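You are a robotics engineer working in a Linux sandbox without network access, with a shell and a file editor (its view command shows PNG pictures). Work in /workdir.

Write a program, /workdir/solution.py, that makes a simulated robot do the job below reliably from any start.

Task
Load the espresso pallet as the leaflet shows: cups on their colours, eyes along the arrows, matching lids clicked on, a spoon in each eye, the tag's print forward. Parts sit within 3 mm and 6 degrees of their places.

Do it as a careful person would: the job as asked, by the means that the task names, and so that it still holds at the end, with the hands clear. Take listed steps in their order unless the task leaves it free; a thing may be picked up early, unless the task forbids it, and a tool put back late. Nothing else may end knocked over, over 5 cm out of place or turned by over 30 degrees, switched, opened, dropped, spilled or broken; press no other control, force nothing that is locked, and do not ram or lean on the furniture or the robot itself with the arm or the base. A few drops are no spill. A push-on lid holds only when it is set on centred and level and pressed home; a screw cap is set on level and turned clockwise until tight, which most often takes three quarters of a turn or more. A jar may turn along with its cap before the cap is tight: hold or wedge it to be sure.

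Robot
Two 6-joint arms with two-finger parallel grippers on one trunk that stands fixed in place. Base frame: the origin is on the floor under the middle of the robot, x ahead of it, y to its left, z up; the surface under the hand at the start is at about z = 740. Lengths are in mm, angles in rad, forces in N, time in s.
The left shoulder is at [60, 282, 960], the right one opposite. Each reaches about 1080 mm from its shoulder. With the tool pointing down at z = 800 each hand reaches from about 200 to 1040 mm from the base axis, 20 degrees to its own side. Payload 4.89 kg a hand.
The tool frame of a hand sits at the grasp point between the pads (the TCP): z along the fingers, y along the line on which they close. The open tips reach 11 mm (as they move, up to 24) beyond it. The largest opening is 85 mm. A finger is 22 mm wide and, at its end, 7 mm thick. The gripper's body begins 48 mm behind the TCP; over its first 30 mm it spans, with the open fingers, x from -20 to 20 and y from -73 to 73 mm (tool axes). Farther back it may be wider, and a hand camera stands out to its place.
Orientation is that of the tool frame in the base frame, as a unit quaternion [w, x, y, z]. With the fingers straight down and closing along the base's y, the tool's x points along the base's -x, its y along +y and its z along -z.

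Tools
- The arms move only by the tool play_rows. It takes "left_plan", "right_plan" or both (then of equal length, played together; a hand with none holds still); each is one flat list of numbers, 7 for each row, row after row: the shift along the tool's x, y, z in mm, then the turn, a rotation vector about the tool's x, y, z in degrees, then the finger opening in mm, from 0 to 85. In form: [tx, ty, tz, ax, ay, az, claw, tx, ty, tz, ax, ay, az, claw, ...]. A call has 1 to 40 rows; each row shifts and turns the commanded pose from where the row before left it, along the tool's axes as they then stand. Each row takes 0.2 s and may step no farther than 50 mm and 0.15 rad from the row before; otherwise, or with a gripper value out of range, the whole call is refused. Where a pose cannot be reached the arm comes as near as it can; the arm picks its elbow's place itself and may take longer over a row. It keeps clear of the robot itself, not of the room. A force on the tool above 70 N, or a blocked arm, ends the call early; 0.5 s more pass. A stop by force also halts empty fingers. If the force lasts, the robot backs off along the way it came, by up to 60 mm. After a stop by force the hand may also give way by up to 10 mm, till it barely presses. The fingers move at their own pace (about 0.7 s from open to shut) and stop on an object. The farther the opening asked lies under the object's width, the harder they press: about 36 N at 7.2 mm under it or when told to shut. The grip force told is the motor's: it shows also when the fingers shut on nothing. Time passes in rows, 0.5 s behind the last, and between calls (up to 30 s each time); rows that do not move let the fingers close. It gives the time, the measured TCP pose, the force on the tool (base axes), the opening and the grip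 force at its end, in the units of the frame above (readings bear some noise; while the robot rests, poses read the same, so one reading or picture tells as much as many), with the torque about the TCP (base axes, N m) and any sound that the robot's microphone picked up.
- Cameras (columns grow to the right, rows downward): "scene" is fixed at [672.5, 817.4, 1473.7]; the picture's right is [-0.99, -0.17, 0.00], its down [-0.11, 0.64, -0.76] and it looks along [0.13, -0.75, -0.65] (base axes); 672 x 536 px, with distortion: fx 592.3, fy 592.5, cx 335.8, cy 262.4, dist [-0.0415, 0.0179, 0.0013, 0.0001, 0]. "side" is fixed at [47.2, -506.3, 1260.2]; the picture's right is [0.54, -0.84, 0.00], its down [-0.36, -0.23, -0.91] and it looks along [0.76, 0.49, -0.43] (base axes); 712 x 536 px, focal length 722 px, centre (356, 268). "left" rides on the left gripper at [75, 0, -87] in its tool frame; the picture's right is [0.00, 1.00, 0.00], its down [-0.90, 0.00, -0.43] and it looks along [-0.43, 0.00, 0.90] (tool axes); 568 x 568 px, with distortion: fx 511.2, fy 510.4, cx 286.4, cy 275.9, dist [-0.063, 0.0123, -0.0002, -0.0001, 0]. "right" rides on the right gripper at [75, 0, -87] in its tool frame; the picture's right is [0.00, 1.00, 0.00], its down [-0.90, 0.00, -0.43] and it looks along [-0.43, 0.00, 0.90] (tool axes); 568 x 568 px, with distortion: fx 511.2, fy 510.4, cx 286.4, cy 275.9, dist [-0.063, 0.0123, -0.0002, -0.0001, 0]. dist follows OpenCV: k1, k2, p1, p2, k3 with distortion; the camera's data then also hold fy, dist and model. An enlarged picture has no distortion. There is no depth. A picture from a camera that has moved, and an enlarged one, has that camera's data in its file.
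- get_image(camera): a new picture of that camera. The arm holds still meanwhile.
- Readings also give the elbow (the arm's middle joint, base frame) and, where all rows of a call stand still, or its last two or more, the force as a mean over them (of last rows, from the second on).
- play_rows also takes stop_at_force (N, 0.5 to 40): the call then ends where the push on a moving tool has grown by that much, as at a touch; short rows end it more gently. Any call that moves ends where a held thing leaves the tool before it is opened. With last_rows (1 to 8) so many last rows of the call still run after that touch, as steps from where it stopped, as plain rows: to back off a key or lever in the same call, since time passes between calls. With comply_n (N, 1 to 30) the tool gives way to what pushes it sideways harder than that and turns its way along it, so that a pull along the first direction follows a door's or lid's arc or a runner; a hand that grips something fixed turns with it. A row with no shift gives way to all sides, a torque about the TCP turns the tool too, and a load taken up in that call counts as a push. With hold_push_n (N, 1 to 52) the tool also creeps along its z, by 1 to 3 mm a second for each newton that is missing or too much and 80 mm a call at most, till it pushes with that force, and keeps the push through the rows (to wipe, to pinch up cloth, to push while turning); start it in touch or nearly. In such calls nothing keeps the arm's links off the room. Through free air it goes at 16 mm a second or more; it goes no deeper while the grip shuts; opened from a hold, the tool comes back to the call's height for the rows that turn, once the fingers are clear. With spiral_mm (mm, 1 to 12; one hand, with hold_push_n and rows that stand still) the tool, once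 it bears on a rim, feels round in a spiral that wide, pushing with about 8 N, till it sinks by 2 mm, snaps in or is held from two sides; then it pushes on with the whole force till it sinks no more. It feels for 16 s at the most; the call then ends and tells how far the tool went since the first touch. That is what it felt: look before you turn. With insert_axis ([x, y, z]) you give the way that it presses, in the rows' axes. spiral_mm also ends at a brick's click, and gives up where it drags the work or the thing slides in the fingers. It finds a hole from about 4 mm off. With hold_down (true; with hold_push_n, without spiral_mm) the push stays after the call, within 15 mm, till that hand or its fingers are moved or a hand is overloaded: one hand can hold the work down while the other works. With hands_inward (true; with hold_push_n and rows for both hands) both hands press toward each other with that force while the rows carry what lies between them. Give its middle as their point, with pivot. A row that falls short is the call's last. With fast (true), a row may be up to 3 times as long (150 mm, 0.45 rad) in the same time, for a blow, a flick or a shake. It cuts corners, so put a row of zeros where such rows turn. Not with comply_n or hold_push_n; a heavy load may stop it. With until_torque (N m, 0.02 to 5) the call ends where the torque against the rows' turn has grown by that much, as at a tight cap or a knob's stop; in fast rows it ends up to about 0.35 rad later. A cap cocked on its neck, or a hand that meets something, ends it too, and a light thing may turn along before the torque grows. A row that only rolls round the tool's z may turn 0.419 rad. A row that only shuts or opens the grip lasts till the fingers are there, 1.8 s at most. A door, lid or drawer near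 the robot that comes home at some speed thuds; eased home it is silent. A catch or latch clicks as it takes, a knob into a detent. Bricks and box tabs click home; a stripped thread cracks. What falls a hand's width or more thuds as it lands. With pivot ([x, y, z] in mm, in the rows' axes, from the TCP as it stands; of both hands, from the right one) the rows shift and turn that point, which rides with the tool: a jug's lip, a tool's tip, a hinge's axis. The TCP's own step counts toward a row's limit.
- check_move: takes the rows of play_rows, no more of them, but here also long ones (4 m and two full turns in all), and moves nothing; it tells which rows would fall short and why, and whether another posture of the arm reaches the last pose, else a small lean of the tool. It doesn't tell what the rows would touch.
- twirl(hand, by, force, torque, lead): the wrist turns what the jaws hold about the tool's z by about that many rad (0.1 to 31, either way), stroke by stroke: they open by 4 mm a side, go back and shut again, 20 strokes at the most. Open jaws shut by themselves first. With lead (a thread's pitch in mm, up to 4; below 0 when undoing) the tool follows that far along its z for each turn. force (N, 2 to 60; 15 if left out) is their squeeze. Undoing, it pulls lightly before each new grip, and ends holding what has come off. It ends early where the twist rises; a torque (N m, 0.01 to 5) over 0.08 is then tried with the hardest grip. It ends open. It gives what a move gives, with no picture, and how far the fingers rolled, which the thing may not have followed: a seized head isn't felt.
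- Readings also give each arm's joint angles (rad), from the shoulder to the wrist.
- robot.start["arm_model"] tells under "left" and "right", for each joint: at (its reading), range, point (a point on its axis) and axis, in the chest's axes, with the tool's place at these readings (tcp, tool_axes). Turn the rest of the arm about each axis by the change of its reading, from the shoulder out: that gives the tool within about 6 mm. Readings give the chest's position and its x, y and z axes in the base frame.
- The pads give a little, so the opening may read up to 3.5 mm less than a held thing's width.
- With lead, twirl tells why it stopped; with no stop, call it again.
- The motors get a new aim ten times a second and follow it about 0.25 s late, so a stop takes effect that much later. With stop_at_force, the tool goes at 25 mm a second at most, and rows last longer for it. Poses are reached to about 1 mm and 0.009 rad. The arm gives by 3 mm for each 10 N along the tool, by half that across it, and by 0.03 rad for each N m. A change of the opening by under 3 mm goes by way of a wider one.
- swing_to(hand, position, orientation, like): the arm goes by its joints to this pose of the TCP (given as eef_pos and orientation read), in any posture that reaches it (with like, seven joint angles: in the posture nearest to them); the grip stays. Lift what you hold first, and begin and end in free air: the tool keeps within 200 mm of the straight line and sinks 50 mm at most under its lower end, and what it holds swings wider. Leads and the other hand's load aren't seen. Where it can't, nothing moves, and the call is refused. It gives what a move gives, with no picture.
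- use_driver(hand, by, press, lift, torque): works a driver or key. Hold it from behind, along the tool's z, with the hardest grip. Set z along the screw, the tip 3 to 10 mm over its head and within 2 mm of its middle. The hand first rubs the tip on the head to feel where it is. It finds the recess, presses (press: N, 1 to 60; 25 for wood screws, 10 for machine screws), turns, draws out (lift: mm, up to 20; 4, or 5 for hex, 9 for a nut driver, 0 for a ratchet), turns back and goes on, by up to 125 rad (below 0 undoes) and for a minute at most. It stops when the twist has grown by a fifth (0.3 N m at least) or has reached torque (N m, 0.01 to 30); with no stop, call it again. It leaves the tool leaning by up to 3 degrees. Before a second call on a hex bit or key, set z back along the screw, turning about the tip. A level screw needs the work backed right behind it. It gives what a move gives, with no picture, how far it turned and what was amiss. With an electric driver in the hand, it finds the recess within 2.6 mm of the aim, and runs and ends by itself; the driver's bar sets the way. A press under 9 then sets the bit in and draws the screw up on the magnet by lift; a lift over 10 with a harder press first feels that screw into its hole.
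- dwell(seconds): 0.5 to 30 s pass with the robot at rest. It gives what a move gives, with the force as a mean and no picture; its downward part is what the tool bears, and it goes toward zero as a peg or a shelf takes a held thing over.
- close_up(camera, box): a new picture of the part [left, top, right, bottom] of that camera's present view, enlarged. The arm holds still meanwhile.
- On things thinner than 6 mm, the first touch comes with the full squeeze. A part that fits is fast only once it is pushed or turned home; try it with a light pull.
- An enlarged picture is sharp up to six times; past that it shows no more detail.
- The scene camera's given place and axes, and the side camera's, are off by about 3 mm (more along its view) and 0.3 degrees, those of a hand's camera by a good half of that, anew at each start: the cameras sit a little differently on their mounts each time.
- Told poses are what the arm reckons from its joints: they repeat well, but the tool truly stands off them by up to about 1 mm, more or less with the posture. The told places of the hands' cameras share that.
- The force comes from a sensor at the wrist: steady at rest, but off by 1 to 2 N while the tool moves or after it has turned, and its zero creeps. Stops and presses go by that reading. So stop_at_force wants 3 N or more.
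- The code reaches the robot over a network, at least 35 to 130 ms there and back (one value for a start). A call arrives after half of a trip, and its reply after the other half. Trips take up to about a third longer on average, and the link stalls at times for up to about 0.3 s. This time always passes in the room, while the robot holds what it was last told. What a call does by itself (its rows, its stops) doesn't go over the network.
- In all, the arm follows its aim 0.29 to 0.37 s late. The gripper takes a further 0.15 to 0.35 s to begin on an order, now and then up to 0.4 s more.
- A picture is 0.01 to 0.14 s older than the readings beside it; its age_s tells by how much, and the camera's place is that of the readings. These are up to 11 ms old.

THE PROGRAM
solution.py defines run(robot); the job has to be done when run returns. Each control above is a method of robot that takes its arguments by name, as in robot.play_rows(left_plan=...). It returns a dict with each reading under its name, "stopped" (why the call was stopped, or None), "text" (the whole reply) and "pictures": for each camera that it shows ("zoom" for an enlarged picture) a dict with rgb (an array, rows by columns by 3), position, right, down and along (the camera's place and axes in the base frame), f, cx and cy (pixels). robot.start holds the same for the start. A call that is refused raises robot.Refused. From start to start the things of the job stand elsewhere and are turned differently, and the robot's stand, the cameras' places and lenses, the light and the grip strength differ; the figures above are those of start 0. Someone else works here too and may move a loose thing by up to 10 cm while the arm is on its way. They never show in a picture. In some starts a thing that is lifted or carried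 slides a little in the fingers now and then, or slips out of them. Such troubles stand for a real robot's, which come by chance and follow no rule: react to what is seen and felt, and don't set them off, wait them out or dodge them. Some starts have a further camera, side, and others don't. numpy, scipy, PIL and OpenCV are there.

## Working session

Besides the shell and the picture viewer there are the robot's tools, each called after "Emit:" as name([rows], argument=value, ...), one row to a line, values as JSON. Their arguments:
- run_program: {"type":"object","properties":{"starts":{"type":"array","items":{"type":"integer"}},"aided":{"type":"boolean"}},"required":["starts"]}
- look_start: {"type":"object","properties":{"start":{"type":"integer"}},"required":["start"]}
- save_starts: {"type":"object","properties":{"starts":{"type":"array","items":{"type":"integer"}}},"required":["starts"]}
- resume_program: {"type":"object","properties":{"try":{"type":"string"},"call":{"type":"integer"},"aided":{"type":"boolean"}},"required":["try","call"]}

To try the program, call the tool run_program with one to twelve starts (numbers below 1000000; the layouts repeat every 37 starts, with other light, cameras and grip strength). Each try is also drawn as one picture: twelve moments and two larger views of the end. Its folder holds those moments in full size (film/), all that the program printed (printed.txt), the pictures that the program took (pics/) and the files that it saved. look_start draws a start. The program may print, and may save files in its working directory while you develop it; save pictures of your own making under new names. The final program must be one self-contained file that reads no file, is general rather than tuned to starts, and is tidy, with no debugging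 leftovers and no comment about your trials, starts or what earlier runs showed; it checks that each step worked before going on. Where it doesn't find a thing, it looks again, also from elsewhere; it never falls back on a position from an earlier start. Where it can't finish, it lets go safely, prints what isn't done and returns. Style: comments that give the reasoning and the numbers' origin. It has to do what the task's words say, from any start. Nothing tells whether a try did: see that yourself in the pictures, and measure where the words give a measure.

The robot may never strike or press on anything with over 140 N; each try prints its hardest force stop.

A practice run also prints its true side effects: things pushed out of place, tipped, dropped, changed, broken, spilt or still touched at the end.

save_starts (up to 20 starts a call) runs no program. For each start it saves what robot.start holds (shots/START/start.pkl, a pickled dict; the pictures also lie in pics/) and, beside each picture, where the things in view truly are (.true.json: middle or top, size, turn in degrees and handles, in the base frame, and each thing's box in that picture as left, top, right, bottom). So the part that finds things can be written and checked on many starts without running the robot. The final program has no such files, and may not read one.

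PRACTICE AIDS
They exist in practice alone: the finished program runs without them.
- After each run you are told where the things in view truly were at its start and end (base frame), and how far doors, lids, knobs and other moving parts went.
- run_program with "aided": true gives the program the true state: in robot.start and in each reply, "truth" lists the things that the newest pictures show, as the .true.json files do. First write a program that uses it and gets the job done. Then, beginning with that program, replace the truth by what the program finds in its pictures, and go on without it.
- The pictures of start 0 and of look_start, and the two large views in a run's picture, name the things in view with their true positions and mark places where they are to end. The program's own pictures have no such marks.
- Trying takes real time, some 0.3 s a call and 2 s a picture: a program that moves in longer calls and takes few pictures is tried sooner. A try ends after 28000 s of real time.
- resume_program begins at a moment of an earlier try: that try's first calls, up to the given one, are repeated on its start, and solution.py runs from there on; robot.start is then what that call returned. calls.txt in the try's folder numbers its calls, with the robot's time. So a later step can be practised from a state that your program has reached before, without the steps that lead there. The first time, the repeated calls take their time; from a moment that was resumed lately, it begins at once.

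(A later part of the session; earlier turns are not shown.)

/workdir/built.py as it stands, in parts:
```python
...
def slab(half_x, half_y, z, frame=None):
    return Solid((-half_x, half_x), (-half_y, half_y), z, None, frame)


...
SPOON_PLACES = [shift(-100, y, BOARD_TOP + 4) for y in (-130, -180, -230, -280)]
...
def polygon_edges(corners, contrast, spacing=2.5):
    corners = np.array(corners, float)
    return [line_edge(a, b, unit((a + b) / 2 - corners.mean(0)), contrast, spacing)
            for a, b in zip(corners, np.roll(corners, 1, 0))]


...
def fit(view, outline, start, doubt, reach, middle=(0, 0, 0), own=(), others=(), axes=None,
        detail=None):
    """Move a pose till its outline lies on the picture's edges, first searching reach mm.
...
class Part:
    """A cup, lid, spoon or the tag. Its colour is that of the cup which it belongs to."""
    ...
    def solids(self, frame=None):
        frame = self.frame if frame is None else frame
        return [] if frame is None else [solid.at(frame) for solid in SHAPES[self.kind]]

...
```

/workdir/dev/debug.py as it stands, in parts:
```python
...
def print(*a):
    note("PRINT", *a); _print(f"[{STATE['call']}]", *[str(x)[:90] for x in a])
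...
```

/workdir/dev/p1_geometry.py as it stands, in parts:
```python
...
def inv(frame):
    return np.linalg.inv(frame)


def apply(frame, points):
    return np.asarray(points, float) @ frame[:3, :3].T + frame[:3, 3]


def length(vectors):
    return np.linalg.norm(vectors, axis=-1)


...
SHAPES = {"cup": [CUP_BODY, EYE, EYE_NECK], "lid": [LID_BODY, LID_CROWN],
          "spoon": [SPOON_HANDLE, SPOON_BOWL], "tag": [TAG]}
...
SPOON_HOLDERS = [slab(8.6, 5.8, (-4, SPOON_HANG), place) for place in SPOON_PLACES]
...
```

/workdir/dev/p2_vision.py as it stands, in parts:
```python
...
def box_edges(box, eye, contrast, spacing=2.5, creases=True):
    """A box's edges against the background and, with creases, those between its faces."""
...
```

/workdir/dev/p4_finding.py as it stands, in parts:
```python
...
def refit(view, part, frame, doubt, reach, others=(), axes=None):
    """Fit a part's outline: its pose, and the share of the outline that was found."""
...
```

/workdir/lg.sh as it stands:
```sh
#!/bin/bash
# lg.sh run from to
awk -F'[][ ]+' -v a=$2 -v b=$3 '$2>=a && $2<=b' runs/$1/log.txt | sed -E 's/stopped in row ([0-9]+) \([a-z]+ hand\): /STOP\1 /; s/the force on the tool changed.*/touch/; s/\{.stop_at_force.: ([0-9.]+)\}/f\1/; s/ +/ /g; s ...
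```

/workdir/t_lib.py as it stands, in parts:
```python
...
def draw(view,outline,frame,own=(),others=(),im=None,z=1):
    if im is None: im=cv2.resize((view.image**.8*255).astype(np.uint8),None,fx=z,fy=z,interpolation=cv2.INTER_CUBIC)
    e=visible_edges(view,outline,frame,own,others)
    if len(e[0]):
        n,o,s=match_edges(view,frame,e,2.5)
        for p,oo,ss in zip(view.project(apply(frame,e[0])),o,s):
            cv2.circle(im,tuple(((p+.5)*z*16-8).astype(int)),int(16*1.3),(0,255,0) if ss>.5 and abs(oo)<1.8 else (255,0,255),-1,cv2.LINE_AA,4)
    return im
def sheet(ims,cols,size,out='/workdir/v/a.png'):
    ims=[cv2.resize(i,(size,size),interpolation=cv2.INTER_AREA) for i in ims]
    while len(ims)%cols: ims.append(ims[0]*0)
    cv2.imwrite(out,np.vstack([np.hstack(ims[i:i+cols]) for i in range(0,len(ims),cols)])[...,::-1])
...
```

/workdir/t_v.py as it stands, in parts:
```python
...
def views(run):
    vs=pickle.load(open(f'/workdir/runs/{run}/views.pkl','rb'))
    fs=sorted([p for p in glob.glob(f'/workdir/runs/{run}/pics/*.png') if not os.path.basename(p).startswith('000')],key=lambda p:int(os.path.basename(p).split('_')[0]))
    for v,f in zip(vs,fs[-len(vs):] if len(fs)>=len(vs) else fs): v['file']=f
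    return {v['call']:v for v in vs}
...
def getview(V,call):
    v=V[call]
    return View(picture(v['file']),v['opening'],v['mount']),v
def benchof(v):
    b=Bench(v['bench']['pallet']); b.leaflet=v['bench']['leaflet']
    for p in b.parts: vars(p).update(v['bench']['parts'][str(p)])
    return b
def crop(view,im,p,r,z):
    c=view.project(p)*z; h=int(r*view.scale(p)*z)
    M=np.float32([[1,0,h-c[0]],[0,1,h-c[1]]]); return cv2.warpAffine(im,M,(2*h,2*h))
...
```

View /workdir/start0/pics/000_side.png

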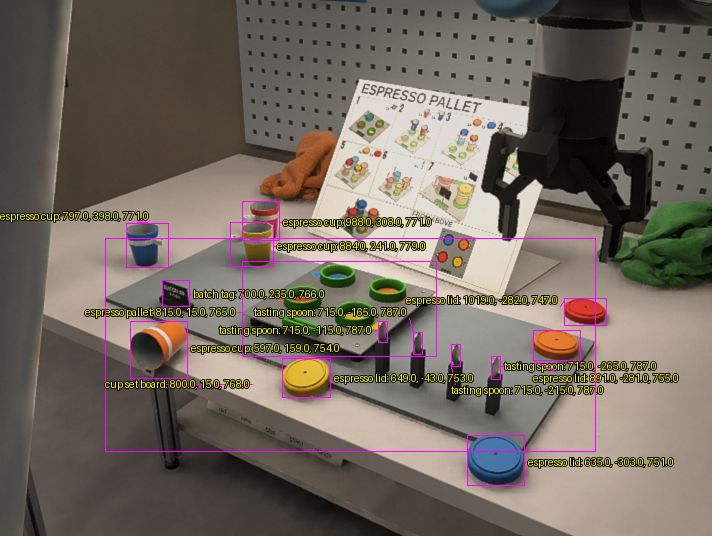

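```bash
cd /workdir; ./lg.sh 009_start22 163 190 | grep -v found; echo; grep -n "spoon" runs/009_start2/log.txt | grep -v found | cut -c1-200 | head; grep -n "spoon" runs/009_start1/log.txt | grep -v found | cut -c1-200 | head -30
```

```text
[163 296.3] track yellow lid True [780.8 -29. 822. ] h61.1 T0.1 share 0.94 | err [0.8 1. -0. ] yaw -47.9 trueT 0 misfit [1.9 0.1]
[163 296.3] INSPECT yellow lid [0.1 0.1] ok
[163 296.3] PLAN blue spoon left final [869. 98.9 791. ] h-179.9 T0.0 lean 5/5 cost 0.0
[164 302.1] r 24 c70.0 -> [430.3 -450.5 1029.6] Tq [-17. 18. -1.] w 70.3 F [1.1 1.3 0.2] 
[165 311.6] l 40 c20.0 -> [713.7 -114.2 879.4] Tq [30. 29. -8.] w 19.6 F [2. -1. -1.7] 
[166 312.8] l 2 c20.0 -> [713.9 -114. 879.6] Tq [20. 26. -8.] w 19.6 F [1.9 -0.4 -1.5] 
[167 312.8] track blue spoon True [714.3 -115.1 752. ] h-0.2 T0.2 share 0.92 | err [-0.6 -0.2 -0. ] yaw -0.2 trueT 0 misfit 
[168 313.8] l 1 c20.0 -> [713.9 -115.1 865.1] Tq [25. 24. -9.] w 19.6 F [1.8 -0.7 -1.4] 
[169 316.7] l 11 c20.0 f6 -> [714.6 -115. 825.4] Tq [3. 4. 0.] w 19.6 F [0.2 -0.2 -0.6] 
[169 316.7] lowered: off [-0.2 0.4 -0.4] lag before [-0.9 0.3 -0.7]
[170 318.0] l 1 c0.0 -> [714.6 -115. 825.4] Tq [-1. 2. 0.] w 4.9 F [0.1 0.1 -0.1] 
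[171 319.4] l 3 c0.0 -> [715.1 -114.9 879.2] Tq [5. 2. 1.] w 4.9 F [0.1 -0.4 -0.7] 
[172 325.8] l 28 c0.0 -> [868.3 98.8 908. ] Tq [-39. -24. 6.] w 4.9 F [-2. 1.5 0.3] 
[173 325.8] hold blue spoon moved [0.3 0. 0.1] [0.1 1.3 -0. ] share 0.98 | err [-0.7 0.3 -1.2] yaw 0.1 trueT 0
[173 325.8] goal blue spoon shift [1. -0.8 -1.2] turn 0.5 | err [-0.8 1. -1.2] yaw 0.5 trueT 0
[174 327.2] l 2 c0.0 -> [869.2 98.7 895.8] Tq [-25. -27. 7.] w 4.9 F [-2.3 0.6 0.4] 
[175 327.2] hold blue spoon moved [0.1 0.1 0. ] [0.1 0.2 0. ] share 0.93 | err [-0.9 -0.3 -1.3] yaw -0.5 trueT 2
[175 327.2] goal blue spoon shift [1.3 -0.9 -1.2] turn 0.7 | err [-0.3 0.8 -1.2] yaw 0.7 trueT 0
[176 330.1] l 10 c0.0 f3 -> [868.8 97.5 884.4] Tq [-5. 9. 0.] w 4.9 F [0.6 0.4 0.2] 
[176 330.1] lowered: off [-0.5 -0.3 -1.3] lag before [0.2 0.7 -1. ]
[177 332.0] l 6 c0.0 f5 -> [869.9 97.8 862.3] Tq [7. -11. 2.] w 4.9 F [-0.8 -0.6 -0.2] 
[177 332.0] lowered: off [0.6 0. -1.4] lag before [-0.3 0.4 -1.3]
[178 333.4] l 1 c12.0 -> [869.9 97.8 862.3] Tq [9. -19. 3.] w 11.9 F [-1.3 -0.8 -0.4] 
[179 334.9] l 4 c12.0 -> [869.4 97.7 916.4] Tq [8. -3. 0.] w 11.9 F [-0.2 -0.6 -0.7] 
[180 336.6] l 1 c70.0 -> [869.4 97.7 916.4] Tq [13. -9. 0.] w 70.3 F [-0.5 -1. -0.9] 
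[181 336.6] track blue spoon True [871.9 98.1 772.8] h-179.0 T1.6 share 0.92 | err [-1. 0.4 -1.3] yaw 1.0 trueT 0 misfit [2.4 1.8]
[181 336.6] INSPECT blue spoon [0.8 3. ] ok
[181 336.6] PLAN orange spoon right final [869.6 -67.6 791. ] h0.6 T0.0 lean 5/5 cost 0.0
[182 342.2] l 23 c70.0 -> [430.5 450.2 1028.4] Tq [8. 0. -1.] w 70.3 F [0. -0.6 -0.2] 
[183 347.3] r 18 c20.0 -> [714.4 -164.8 879.6] Tq [-12. 9. -3.] w 20.3 F [0.7 1. 0.2] 
[184 347.3] track orange spoon True [714.8 -164.4 752. ] h0.2 T0.7 share 0.95 | err [-0.2 0.1 -0. ] yaw 0.2 trueT 0 misfit 
[185 348.3] r 1 c20.0 -> [714.9 -166. 865.4] Tq [-19. 6. -5.] w 20.3 F [0.4 1.3 0.5] 
[186 351.2] r 11 c20.0 f6 -> [714.5 -165. 825.7] Tq [-1. 0. 1.] w 20.3 F [0. 0.2 -0.1] 
[186 351.2] lowered: off [0.1 0.4 -0.1] lag before [0.5 -0.6 -0.4]
[187 352.5] r 1 c0.0 -> [714.5 -165.1 825.8] Tq [-2. 1. 1.] w 4.9 F [0.6 0.1 -0.2] 
[188 353.8] r 3 c0.0 -> [713.9 -165.7 879. ] Tq [6. -2. 0.] w 4.9 F [0. -0.3 -0.6] 
[189 356.4] r 12 c0.0 -> [840.8 -93.5 930.8] Tq [7. -2. 2.] w 0.0 F [-0.4 -0.4 0. ] STOP10 the held thing left the tool; the commanded pose is now the
[189 356.4] PRINT orange spoon: STOP10 the held thing left the tool; the commanded pose is now the measured one
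[190 357.7] r 1 c20.0 -> [841.3 -94.4 929.8] Tq [3. 4. 0.] w 19.9 F [0.3 -0.2 -0.2] 
[190 357.7] PRINT orange spoon: it isn't to be seen
[190 357.7] PRINT orange spoon: it isn't to be seen
[190 357.7] PRINT orange spoon: it isn't to be seen
[190 357.7] PRINT orange spoon: it isn't to be seen
[190 357.7] PRINT orange spoon: it isn't to be seen
[190 357.7] PRINT orange spoon: it isn't to be seen
[190 357.7] PRINT Not done: the orange spoon isn't in its place

200:[155 312.0] PLAN blue spoon left final [871.9 147.4 791. ] h179.5 T0.0 lean 0/0 cost 0.0
202:[157 319.4] track blue spoon True [715.1 -66.5 752. ] h0.2 T0.3  share 0.84 | err [ 0.2 -1.3  0. ] yaw 0.2 trueT 0 misfit 
209:[162 327.6] PRINT blue spoon: stopped in row 1 (left hand): the held thing left the tool; the commanded pose is now the measured one
219:[163 329.1] PRINT blue spoon: it isn't to be seen
228:[163 329.1] PRINT blue spoon: it isn't to be seen
237:[163 329.1] PRINT blue spoon: it isn't to be seen
246:[163 329.1] PRINT blue spoon: it isn't to be seen
255:[163 329.1] PRINT blue spoon: it isn't to be seen
264:[163 329.1] PRINT blue spoon: it isn't to be seen
265:[163 329.1] PRINT Not done: the blue spoon isn't in its place
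204:[161 314.4] PLAN blue spoon right stop [ 765.9 -114.5  752. ] h179.9 T0.0 lean 0/0 cost 0.0
206:[163 318.3] track blue spoon True [ 765.6 -114.8  751.9] h1.2 T0.3  share 0.80 | err [ 0.5 -0.  -0.1] yaw 1.2 trueT 0 misfit 
213:[169 331.6] hold blue spoon moved [0.1 0.1 0. ] [-0.2 -1.2  0. ] share 0.70 | err [ 0.3 -0.   1. ] yaw -0.3 trueT 0
215:[171 332.7] hold blue spoon moved [-0.1  0.  -0.2] [-0.1 -0.1  0. ] share 0.80 | err [ 0.  -0.1  1.4] yaw -0.3 trueT 1
219:[174 336.0] hold blue spoon moved [ 0.   0.  -0.1] [-0.1 -0.2  0. ] share 0.90 | err [-0.3  0.1  1.8] yaw -0.3 trueT 1
223:[177 339.7] hold blue spoon moved [ 0.1  0.1 -0.1] [-0.4 -0.1  0. ] share 0.87 | err [-0.4  0.1  1.4] yaw -0.3 trueT 2
227:[180 343.0] hold blue spoon moved [-0.   0.  -0.1] [ 0.1 -0.1 -0. ] share 0.87 | err [-0.4 -0.6  2.1] yaw -0.3 trueT 2
230:[181 345.4] PRINT blue spoon: it doesn't go into its slot
233:[184 347.8] hold blue spoon moved [0.4 0.  0.1] [0.  0.7 0. ] share 0.71 | err [ 0.7 -0.6  2.1] yaw -0.3 trueT 2
235:[186 349.0] hold blue spoon moved [-0.4  0.  -0.2] [-0.1 -0.8  0. ] share 0.86 | err [-0.2 -0.6  1.8] yaw -0.3 trueT 1
239:[189 352.2] hold blue spoon moved [ 0.2 -0.1 -0.2] [ 0.1 -0.   0. ] share 0.91 | err [-0.2  0.1  1.9] yaw -0.3 trueT 3
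243:[192 355.4] hold blue spoon moved [ 0.  -0.  -0.1] [ 0.1 -0.  -0. ] share 0.99 | err [ 0.6 -0.3  2.3] yaw -0.3 trueT 3
247:[195 358.4] hold blue spoon moved [ 0.1 -0.  -0.1] [ 0. -0. -0.] share 0.95 | err [ 0.7 -0.2  2.8] yaw -0.3 trueT 3
250:[196 360.2] PRINT blue spoon: it doesn't go into its slot
253:[199 362.6] hold blue spoon moved [ 0.   0.  -0.1] [ 0.  -0.4 -0. ] share 0.87 | err [0.4 0.1 2. ] yaw -0.3 trueT 3
255:[201 363.8] hold blue spoon moved [ 0.2  0.  -0.2] [ 0.1 -0.3  0. ] share 0.93 | err [ 0.9 -0.7  2.5] yaw -0.2 trueT 3
259:[204 366.7] hold blue spoon moved [ 0.1 -0.  -0.2] [ 0.  -0.2 -0. ] share 0.93 | err [ 0.3 -0.1  2.8] yaw -0.2 trueT 4
263:[207 369.5] hold blue spoon moved [-0.  -0.  -0.3] [-0.1  0.4  0. ] share 0.94 | err [0.5 0.1 2.8] yaw -0.3 trueT 4
267:[210 372.2] hold blue spoon moved [ 0.1  0.  -0.1] [-0. -0. -0.] share 0.95 | err [0.8 0.  3. ] yaw -0.2 trueT 3
270:[211 374.1] PRINT blue spoon: it doesn't go into its slot
272:[212 375.4] PRINT blue spoon: it can't be set down as it is held
273:[212 375.4] PRINT blue spoon: it can't be set down as it is held
274:[212 375.4] PRINT blue spoon: it can't be set down as it is held
275:[212 375.4] PRINT blue spoon: it can't be set down as it is held
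276:[212 375.4] PRINT Not done: the blue spoon isn't in its place
```

```bash
cd /workdir; tail -5 runs/009_start22/calls.txt; cat runs/009_start22/printed.txt; cat runs/009_start2/printed.txt | head -20
```

```text
188 353.8 s play_rows
189 356.4 s play_rows
190 357.7 s play_rows
191 358.8 s play_rows
192 364.1 s play_rows
[41] orange cup: it lies otherwise than it seemed
[189] orange spoon: stopped in row 10 (right hand): the held thing left the tool; the commanded 
[190] orange spoon: it isn't to be seen
[190] orange spoon: it isn't to be seen
[190] orange spoon: it isn't to be seen
[190] orange spoon: it isn't to be seen
[190] orange spoon: it isn't to be seen
[190] orange spoon: it isn't to be seen
[190] Not done: the orange spoon isn't in its place
calls 192 t 364.1 cpu 33
[162] blue spoon: stopped in row 1 (left hand): the held thing left the tool; the commanded pose
[163] blue spoon: it isn't to be seen
[163] blue spoon: it isn't to be seen
[163] blue spoon: it isn't to be seen
[163] blue spoon: it isn't to be seen
[163] blue spoon: it isn't to be seen
[163] blue spoon: it isn't to be seen
[163] Not done: the blue spoon isn't in its place
calls 166 t 340.2 cpu 24
```

```bash
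cd /workdir; ./lg.sh 009_start2 155 163 | grep -v found; echo; ./lg.sh 009_start1 161 181 | grep -v found
```

```text
[155 312.0] track yellow lid True [780.2 19.9 821.7] h-14.3 T0.1 share 0.96 | err [0.2 -1.1 -0.3] yaw -9.3 trueT 0 misfit [0.8 0.1]
[155 312.0] INSPECT yellow lid [0. 0.1] ok
[155 312.0] PLAN blue spoon left final [871.9 147.4 791. ] h179.5 T0.0 lean 0/0 cost 0.0
[156 319.4] l 27 c20.0 -> [715.1 -67. 880.3] Tq [25. -47. 7.] w 19.6 F [-3.8 -0.9 -0.7] 
[157 319.4] track blue spoon True [715.1 -66.5 752. ] h0.2 T0.3 share 0.84 | err [0.2 -1.3 0. ] yaw 0.2 trueT 0 misfit 
[158 320.5] l 1 c20.0 -> [715.3 -66.8 866.2] Tq [24. -49. 8.] w 19.6 F [-3.9 -0.8 -0.7] 
[159 323.5] l 11 c20.0 f6 -> [715. -65.9 826.4] Tq [-8. 5. 1.] w 19.6 F [0.3 0.5 0. ] 
[159 323.5] lowered: off [-0.2 0.2 1.4] lag before [0.1 -0.7 1.2]
[160 325.2] l 1 c0.0 -> [715. -65.9 826.4] Tq [-4. -2. 1.] w 4.8 F [-0.2 0.3 -0.2] 
[161 326.6] l 3 c0.0 -> [715.3 -66.4 880.1] Tq [9. 12. -4.] w 0.0 F [0.9 -0.6 -0.5] 
[162 327.6] l 28 c0.0 -> [716.1 -66. 879.2] Tq [-11. 13. -1.] w 0.0 F [1.2 0.9 -0.5] STOP1 the held thing left the tool; the commanded pose is now the
[162 327.6] PRINT blue spoon: STOP1 the held thing left the tool; the commanded pose is now the measured one
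[163 329.1] l 1 c20.0 -> [714.9 -66.3 880.2] Tq [1. 1. -1.] w 20.0 F [0. -0.1 -0.8] 
[163 329.1] PRINT blue spoon: it isn't to be seen
[163 329.1] PRINT blue spoon: it isn't to be seen
[163 329.1] PRINT blue spoon: it isn't to be seen
[163 329.1] PRINT blue spoon: it isn't to be seen
[163 329.1] PRINT blue spoon: it isn't to be seen
[163 329.1] PRINT blue spoon: it isn't to be seen
[163 329.1] PRINT Not done: the blue spoon isn't in its place

[161 314.4] track yellow lid True [831.4 -28.9 821.8] h14.7 T0.4 share 0.98 | err [0.3 0.1 -0.2] yaw -122.3 trueT 0 misfit [0.5 0.4]
[161 314.4] INSPECT yellow lid [0.2 0.4] ok
[161 314.4] PLAN blue spoon right stop [765.9 -114.5 752. ] h179.9 T0.0 lean 0/0 cost 0.0
[162 318.3] r 9 c20.0 -> [764.3 -112.6 880.5] Tq [6. -4. -2.] w 20.1 F [-0.3 -0.4 -0.1] 
[163 318.3] track blue spoon True [765.6 -114.8 751.9] h1.2 T0.3 share 0.80 | err [0.5 -0. -0.1] yaw 1.2 trueT 0 misfit 
[164 319.3] r 1 c20.0 -> [763.6 -113.8 866.5] Tq [3. 2. -3.] w 20.1 F [0.1 -0.2 0.3] 
[165 322.2] r 11 c20.0 f6 -> [765.5 -114.3 826.4] Tq [2. -6. 1.] w 20.1 F [-0.3 -0.2 -0.3] 
[165 322.2] lowered: off [0. 0.9 1.5] lag before [-1.9 1.4 1.6]
[166 323.5] r 1 c0.0 -> [765.5 -114.6 826.4] Tq [0. -6. 0.] w 4.7 F [-0.1 -1.1 -0.5] 
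[167 324.8] r 3 c0.0 -> [765.4 -114.4 880.3] Tq [3. -2. 1.] w 4.7 F [-0.1 -0.2 -0.3] 
[168 331.6] r 30 c0.0 -> [764.4 -111.9 870.2] Tq [-39. 11. 11.] w 4.7 F [1.2 2.4 -1. ] 
[169 331.6] hold blue spoon moved [0.1 0.1 0. ] [-0.2 -1.2 0. ] share 0.70 | err [0.3 -0. 1. ] yaw -0.3 trueT 0
[170 332.7] r 2 c0.0 -> [763.5 -112.2 876.2] Tq [-37. 11. 13.] w 4.7 F [1.2 2.3 -1. ] 
[171 332.7] hold blue spoon moved [-0.1 0. -0.2] [-0.1 -0.1 0. ] share 0.80 | err [0. -0.1 1.4] yaw -0.3 trueT 1
[172 334.9] r 10 c0.0 f3 -> [764.8 -113.1 870.2] Tq [-1. 2. -1.] w 4.7 F [0.2 0.1 0.6] STOP7 touch
[172 334.9] lowered: off [-0.3 1.5 6.4] lag before [-1.6 2.4 1.2]
[173 336.0] r 2 c0.0 -> [764.6 -112.9 874.3] Tq [-7. 2. -2.] w 4.7 F [0.1 0.4 0.2] 
[174 336.0] hold blue spoon moved [0. 0. -0.1] [-0.1 -0.2 0. ] share 0.90 | err [-0.3 0.1 1.8] yaw -0.3 trueT 1
[175 338.6] r 10 c0.0 f3 -> [764.5 -114.4 866.1] Tq [1. 20. 0.] w 4.7 F [-2. -1.1 0.3] STOP10 touch
[175 338.6] lowered: off [-0.4 0.2 2.4] lag before [-0.5 1.7 -0.5]
[176 339.7] r 2 c0.0 -> [764.4 -113.2 874.8] Tq [1. 3. 2.] w 4.7 F [0.1 0. -0.3] 
[177 339.7] hold blue spoon moved [0.1 0.1 -0.1] [-0.4 -0.1 0. ] share 0.87 | err [-0.4 0.1 1.4] yaw -0.3 trueT 2
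[178 341.9] r 10 c0.0 f3 -> [764.5 -114.5 869.1] Tq [0. 0. -1.] w 4.7 F [-0.1 -0.9 -0.3] STOP8 touch
[178 341.9] lowered: off [-0.3 0.2 5.5] lag before [-0.5 1.4 0.1]
[179 343.0] r 2 c0.0 -> [764.6 -113.7 874.7] Tq [1. 1. -1.] w 4.7 F [0. -0.1 -0.2] 
[180 343.0] hold blue spoon moved [-0. 0. -0.1] [0.1 -0.1 -0. ] share 0.87 | err [-0.4 -0.6 2.1] yaw -0.3 trueT 2
[181 345.4] r 10 c0.0 f3 -> [764.1 -114.8 867.5] Tq [0. 4. 0.] w 4.7 F [-0.5 -0.2 0.2] STOP9 touch
[181 345.4] lowered: off [-0.7 -0.1 4. ] lag before [-0.2 1. 0.1]
[181 345.4] PRINT blue spoon: it doesn't go into its slot
```

```bash
cd /workdir; export OMP_NUM_THREADS=1 OPENBLAS_NUM_THREADS=1; cat > t_i.py <<'E'
from t_v import *
V=views(sys.argv[1]); ims=[]
for c in map(int,sys.argv[2:]):
    view,v=getview(V,c); g=v['held'][1][0]; held=view.tool@inv(g)
    part=Part('spoon','blue')
    f,sh=refit(view,part,held,[1,.3,.7,1,2,0],3.5,axes=view.tool)
    t=[t for t in v['truth'] if t['name']=='tasting spoon']; t=min(t,key=lambda t:length(np.array(t['centre'])-apply(f,(0,0,35))))
    print(c,'tool z',view.tool[:3,2]*57.3,'spoon z',f[:3,2]*57.3,'tip',f[:3,3],'mid',apply(f,(0,0,35)),t['centre'],t['tilt'],t['size'],round(sh,2))
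    im=draw(view,spoon_outline,f,SHAPES['spoon'],z=2)
    b=benchof(v)
    for h in SPOON_HOLDERS: im=draw(view,lambda e:box_edges(h,e,'dark',1.5,creases=False),b.pallet,im=im,z=2)
    ims.append(crop(view,im,f[:3,3]+10*Z,35,2))
sheet(ims,3,500)
E
python t_i.py 009_start1 171 174 177 180 195 210
```

```text
171 tool z [  0.9   0.5 -57.3] spoon z [ 0.4 -0.3 57.3] tip [ 763.8 -111.9  803.4] mid [ 764.  -112.1  838.4] [764.0, -112.0, 837.0] 1 [5.0, 19.0, 70.0] 0.8
174 tool z [  1.4   0.6 -57.3] spoon z [ 0.1 -0.3 57.3] tip [ 765.6 -112.7  801.8] mid [ 765.7 -112.9  836.8] [766.0, -113.0, 835.0] 1 [5.0, 19.0, 70.0] 0.9
177 tool z [  1.9   0.6 -57.3] spoon z [-0.4  0.1 57.3] tip [ 765.8 -113.   802.4] mid [ 765.6 -112.9  837.4] [766.0, -113.0, 836.0] 2 [5.0, 19.0, 70.0] 0.87
180 tool z [  1.8   1.1 -57.3] spoon z [-0.2 -0.5 57.3] tip [ 765.7 -113.2  802.1] mid [ 765.6 -113.6  837.1] [766.0, -113.0, 835.0] 2 [5.0, 19.0, 70.0] 0.87
195 tool z [  2.9   1.  -57.2] spoon z [-1.2 -0.6 57.3] tip [ 767.4 -113.9  802.8] mid [ 766.7 -114.2  837.8] [766.0, -114.0, 835.0] 3 [5.0, 19.0, 70.0] 0.95
210 tool z [  3.6   0.6 -57.2] spoon z [-1.4 -0.3 57.3] tip [ 767.6 -113.8  802. ] mid [ 766.8 -114.   837. ] [766.0, -114.0, 834.0] 3 [5.0, 19.0, 70.0] 0.95
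```

View /workdir/v/a.png

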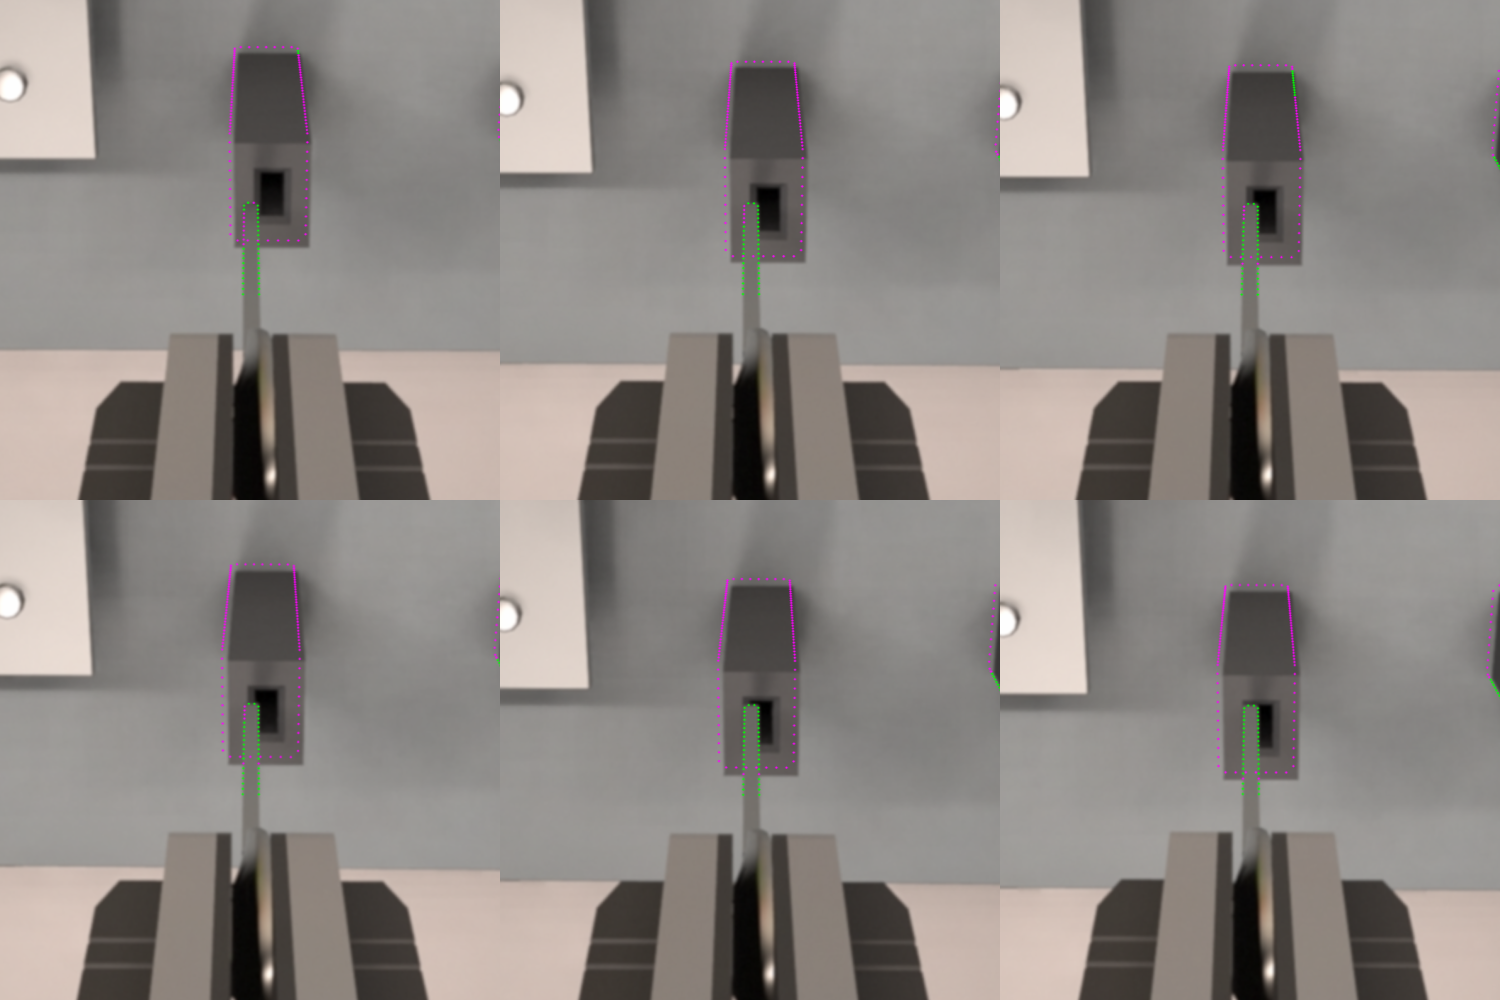

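```bash
cd /workdir; export OMP_NUM_THREADS=1 OPENBLAS_NUM_THREADS=1; cat > t_i.py <<'E'
from t_v import *
import built
from scipy.optimize import least_squares
V=views('009_start1')
def holder_outline(hx,hy,top,mx,my):
    def o(eye):
        e=box_edges(slab(hx,hy,(-4,top)),eye,'any',1.5)
        return e+polygon_edges([(mx*i,my*j,top) for i,j in ((1,1),(1,-1),(-1,-1),(-1,1))],'any',1.0)
    return o
ims=[]
for c in (171,174,180,169):
    view,v=getview(V,c); g=v['held'][1][0]; held=view.tool@inv(g); b=benchof(v)
    oth=Part('spoon').solids(held)
    for pars in ((8.6,5.8,44,4.55,2.8),(8.55,5.6,44,4.55,2.8)):
        f,sh,n=fit(view,holder_outline(*pars),b.pallet@SPOON_PLACES[0],[1.5,1.5,.5,0,0,.3],2,others=oth)
        print(c,pars,f[:3,3],sh,n)
    im=draw(view,holder_outline(*pars),f,others=oth,z=3)
    ims.append(crop(view,im,f[:3,3]+35*Z,20,3))
sheet(ims,2,600)
E
python t_i.py
```

```text
171 (8.6, 5.8, 44, 4.55, 2.8) [ 764.9 -115.2  752.6] 0.9749137163162231 131
171 (8.55, 5.6, 44, 4.55, 2.8) [ 765.1 -115.2  753. ] 0.9677530527114868 131
174 (8.6, 5.8, 44, 4.55, 2.8) [ 765.  -115.3  752.5] 0.9737173318862915 127
174 (8.55, 5.6, 44, 4.55, 2.8) [ 765.1 -115.4  752.8] 0.7532870769500732 127
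180 (8.6, 5.8, 44, 4.55, 2.8) [ 764.8 -115.4  752.6] 0.9685891270637512 127
180 (8.55, 5.6, 44, 4.55, 2.8) [ 764.9 -115.5  753. ] 0.9159488081932068 127
169 (8.6, 5.8, 44, 4.55, 2.8) [ 764.9 -115.1  752.3] 0.93650883436203 128
169 (8.55, 5.6, 44, 4.55, 2.8) [ 765.2 -115.1  752.8] 0.9364904165267944 128
```

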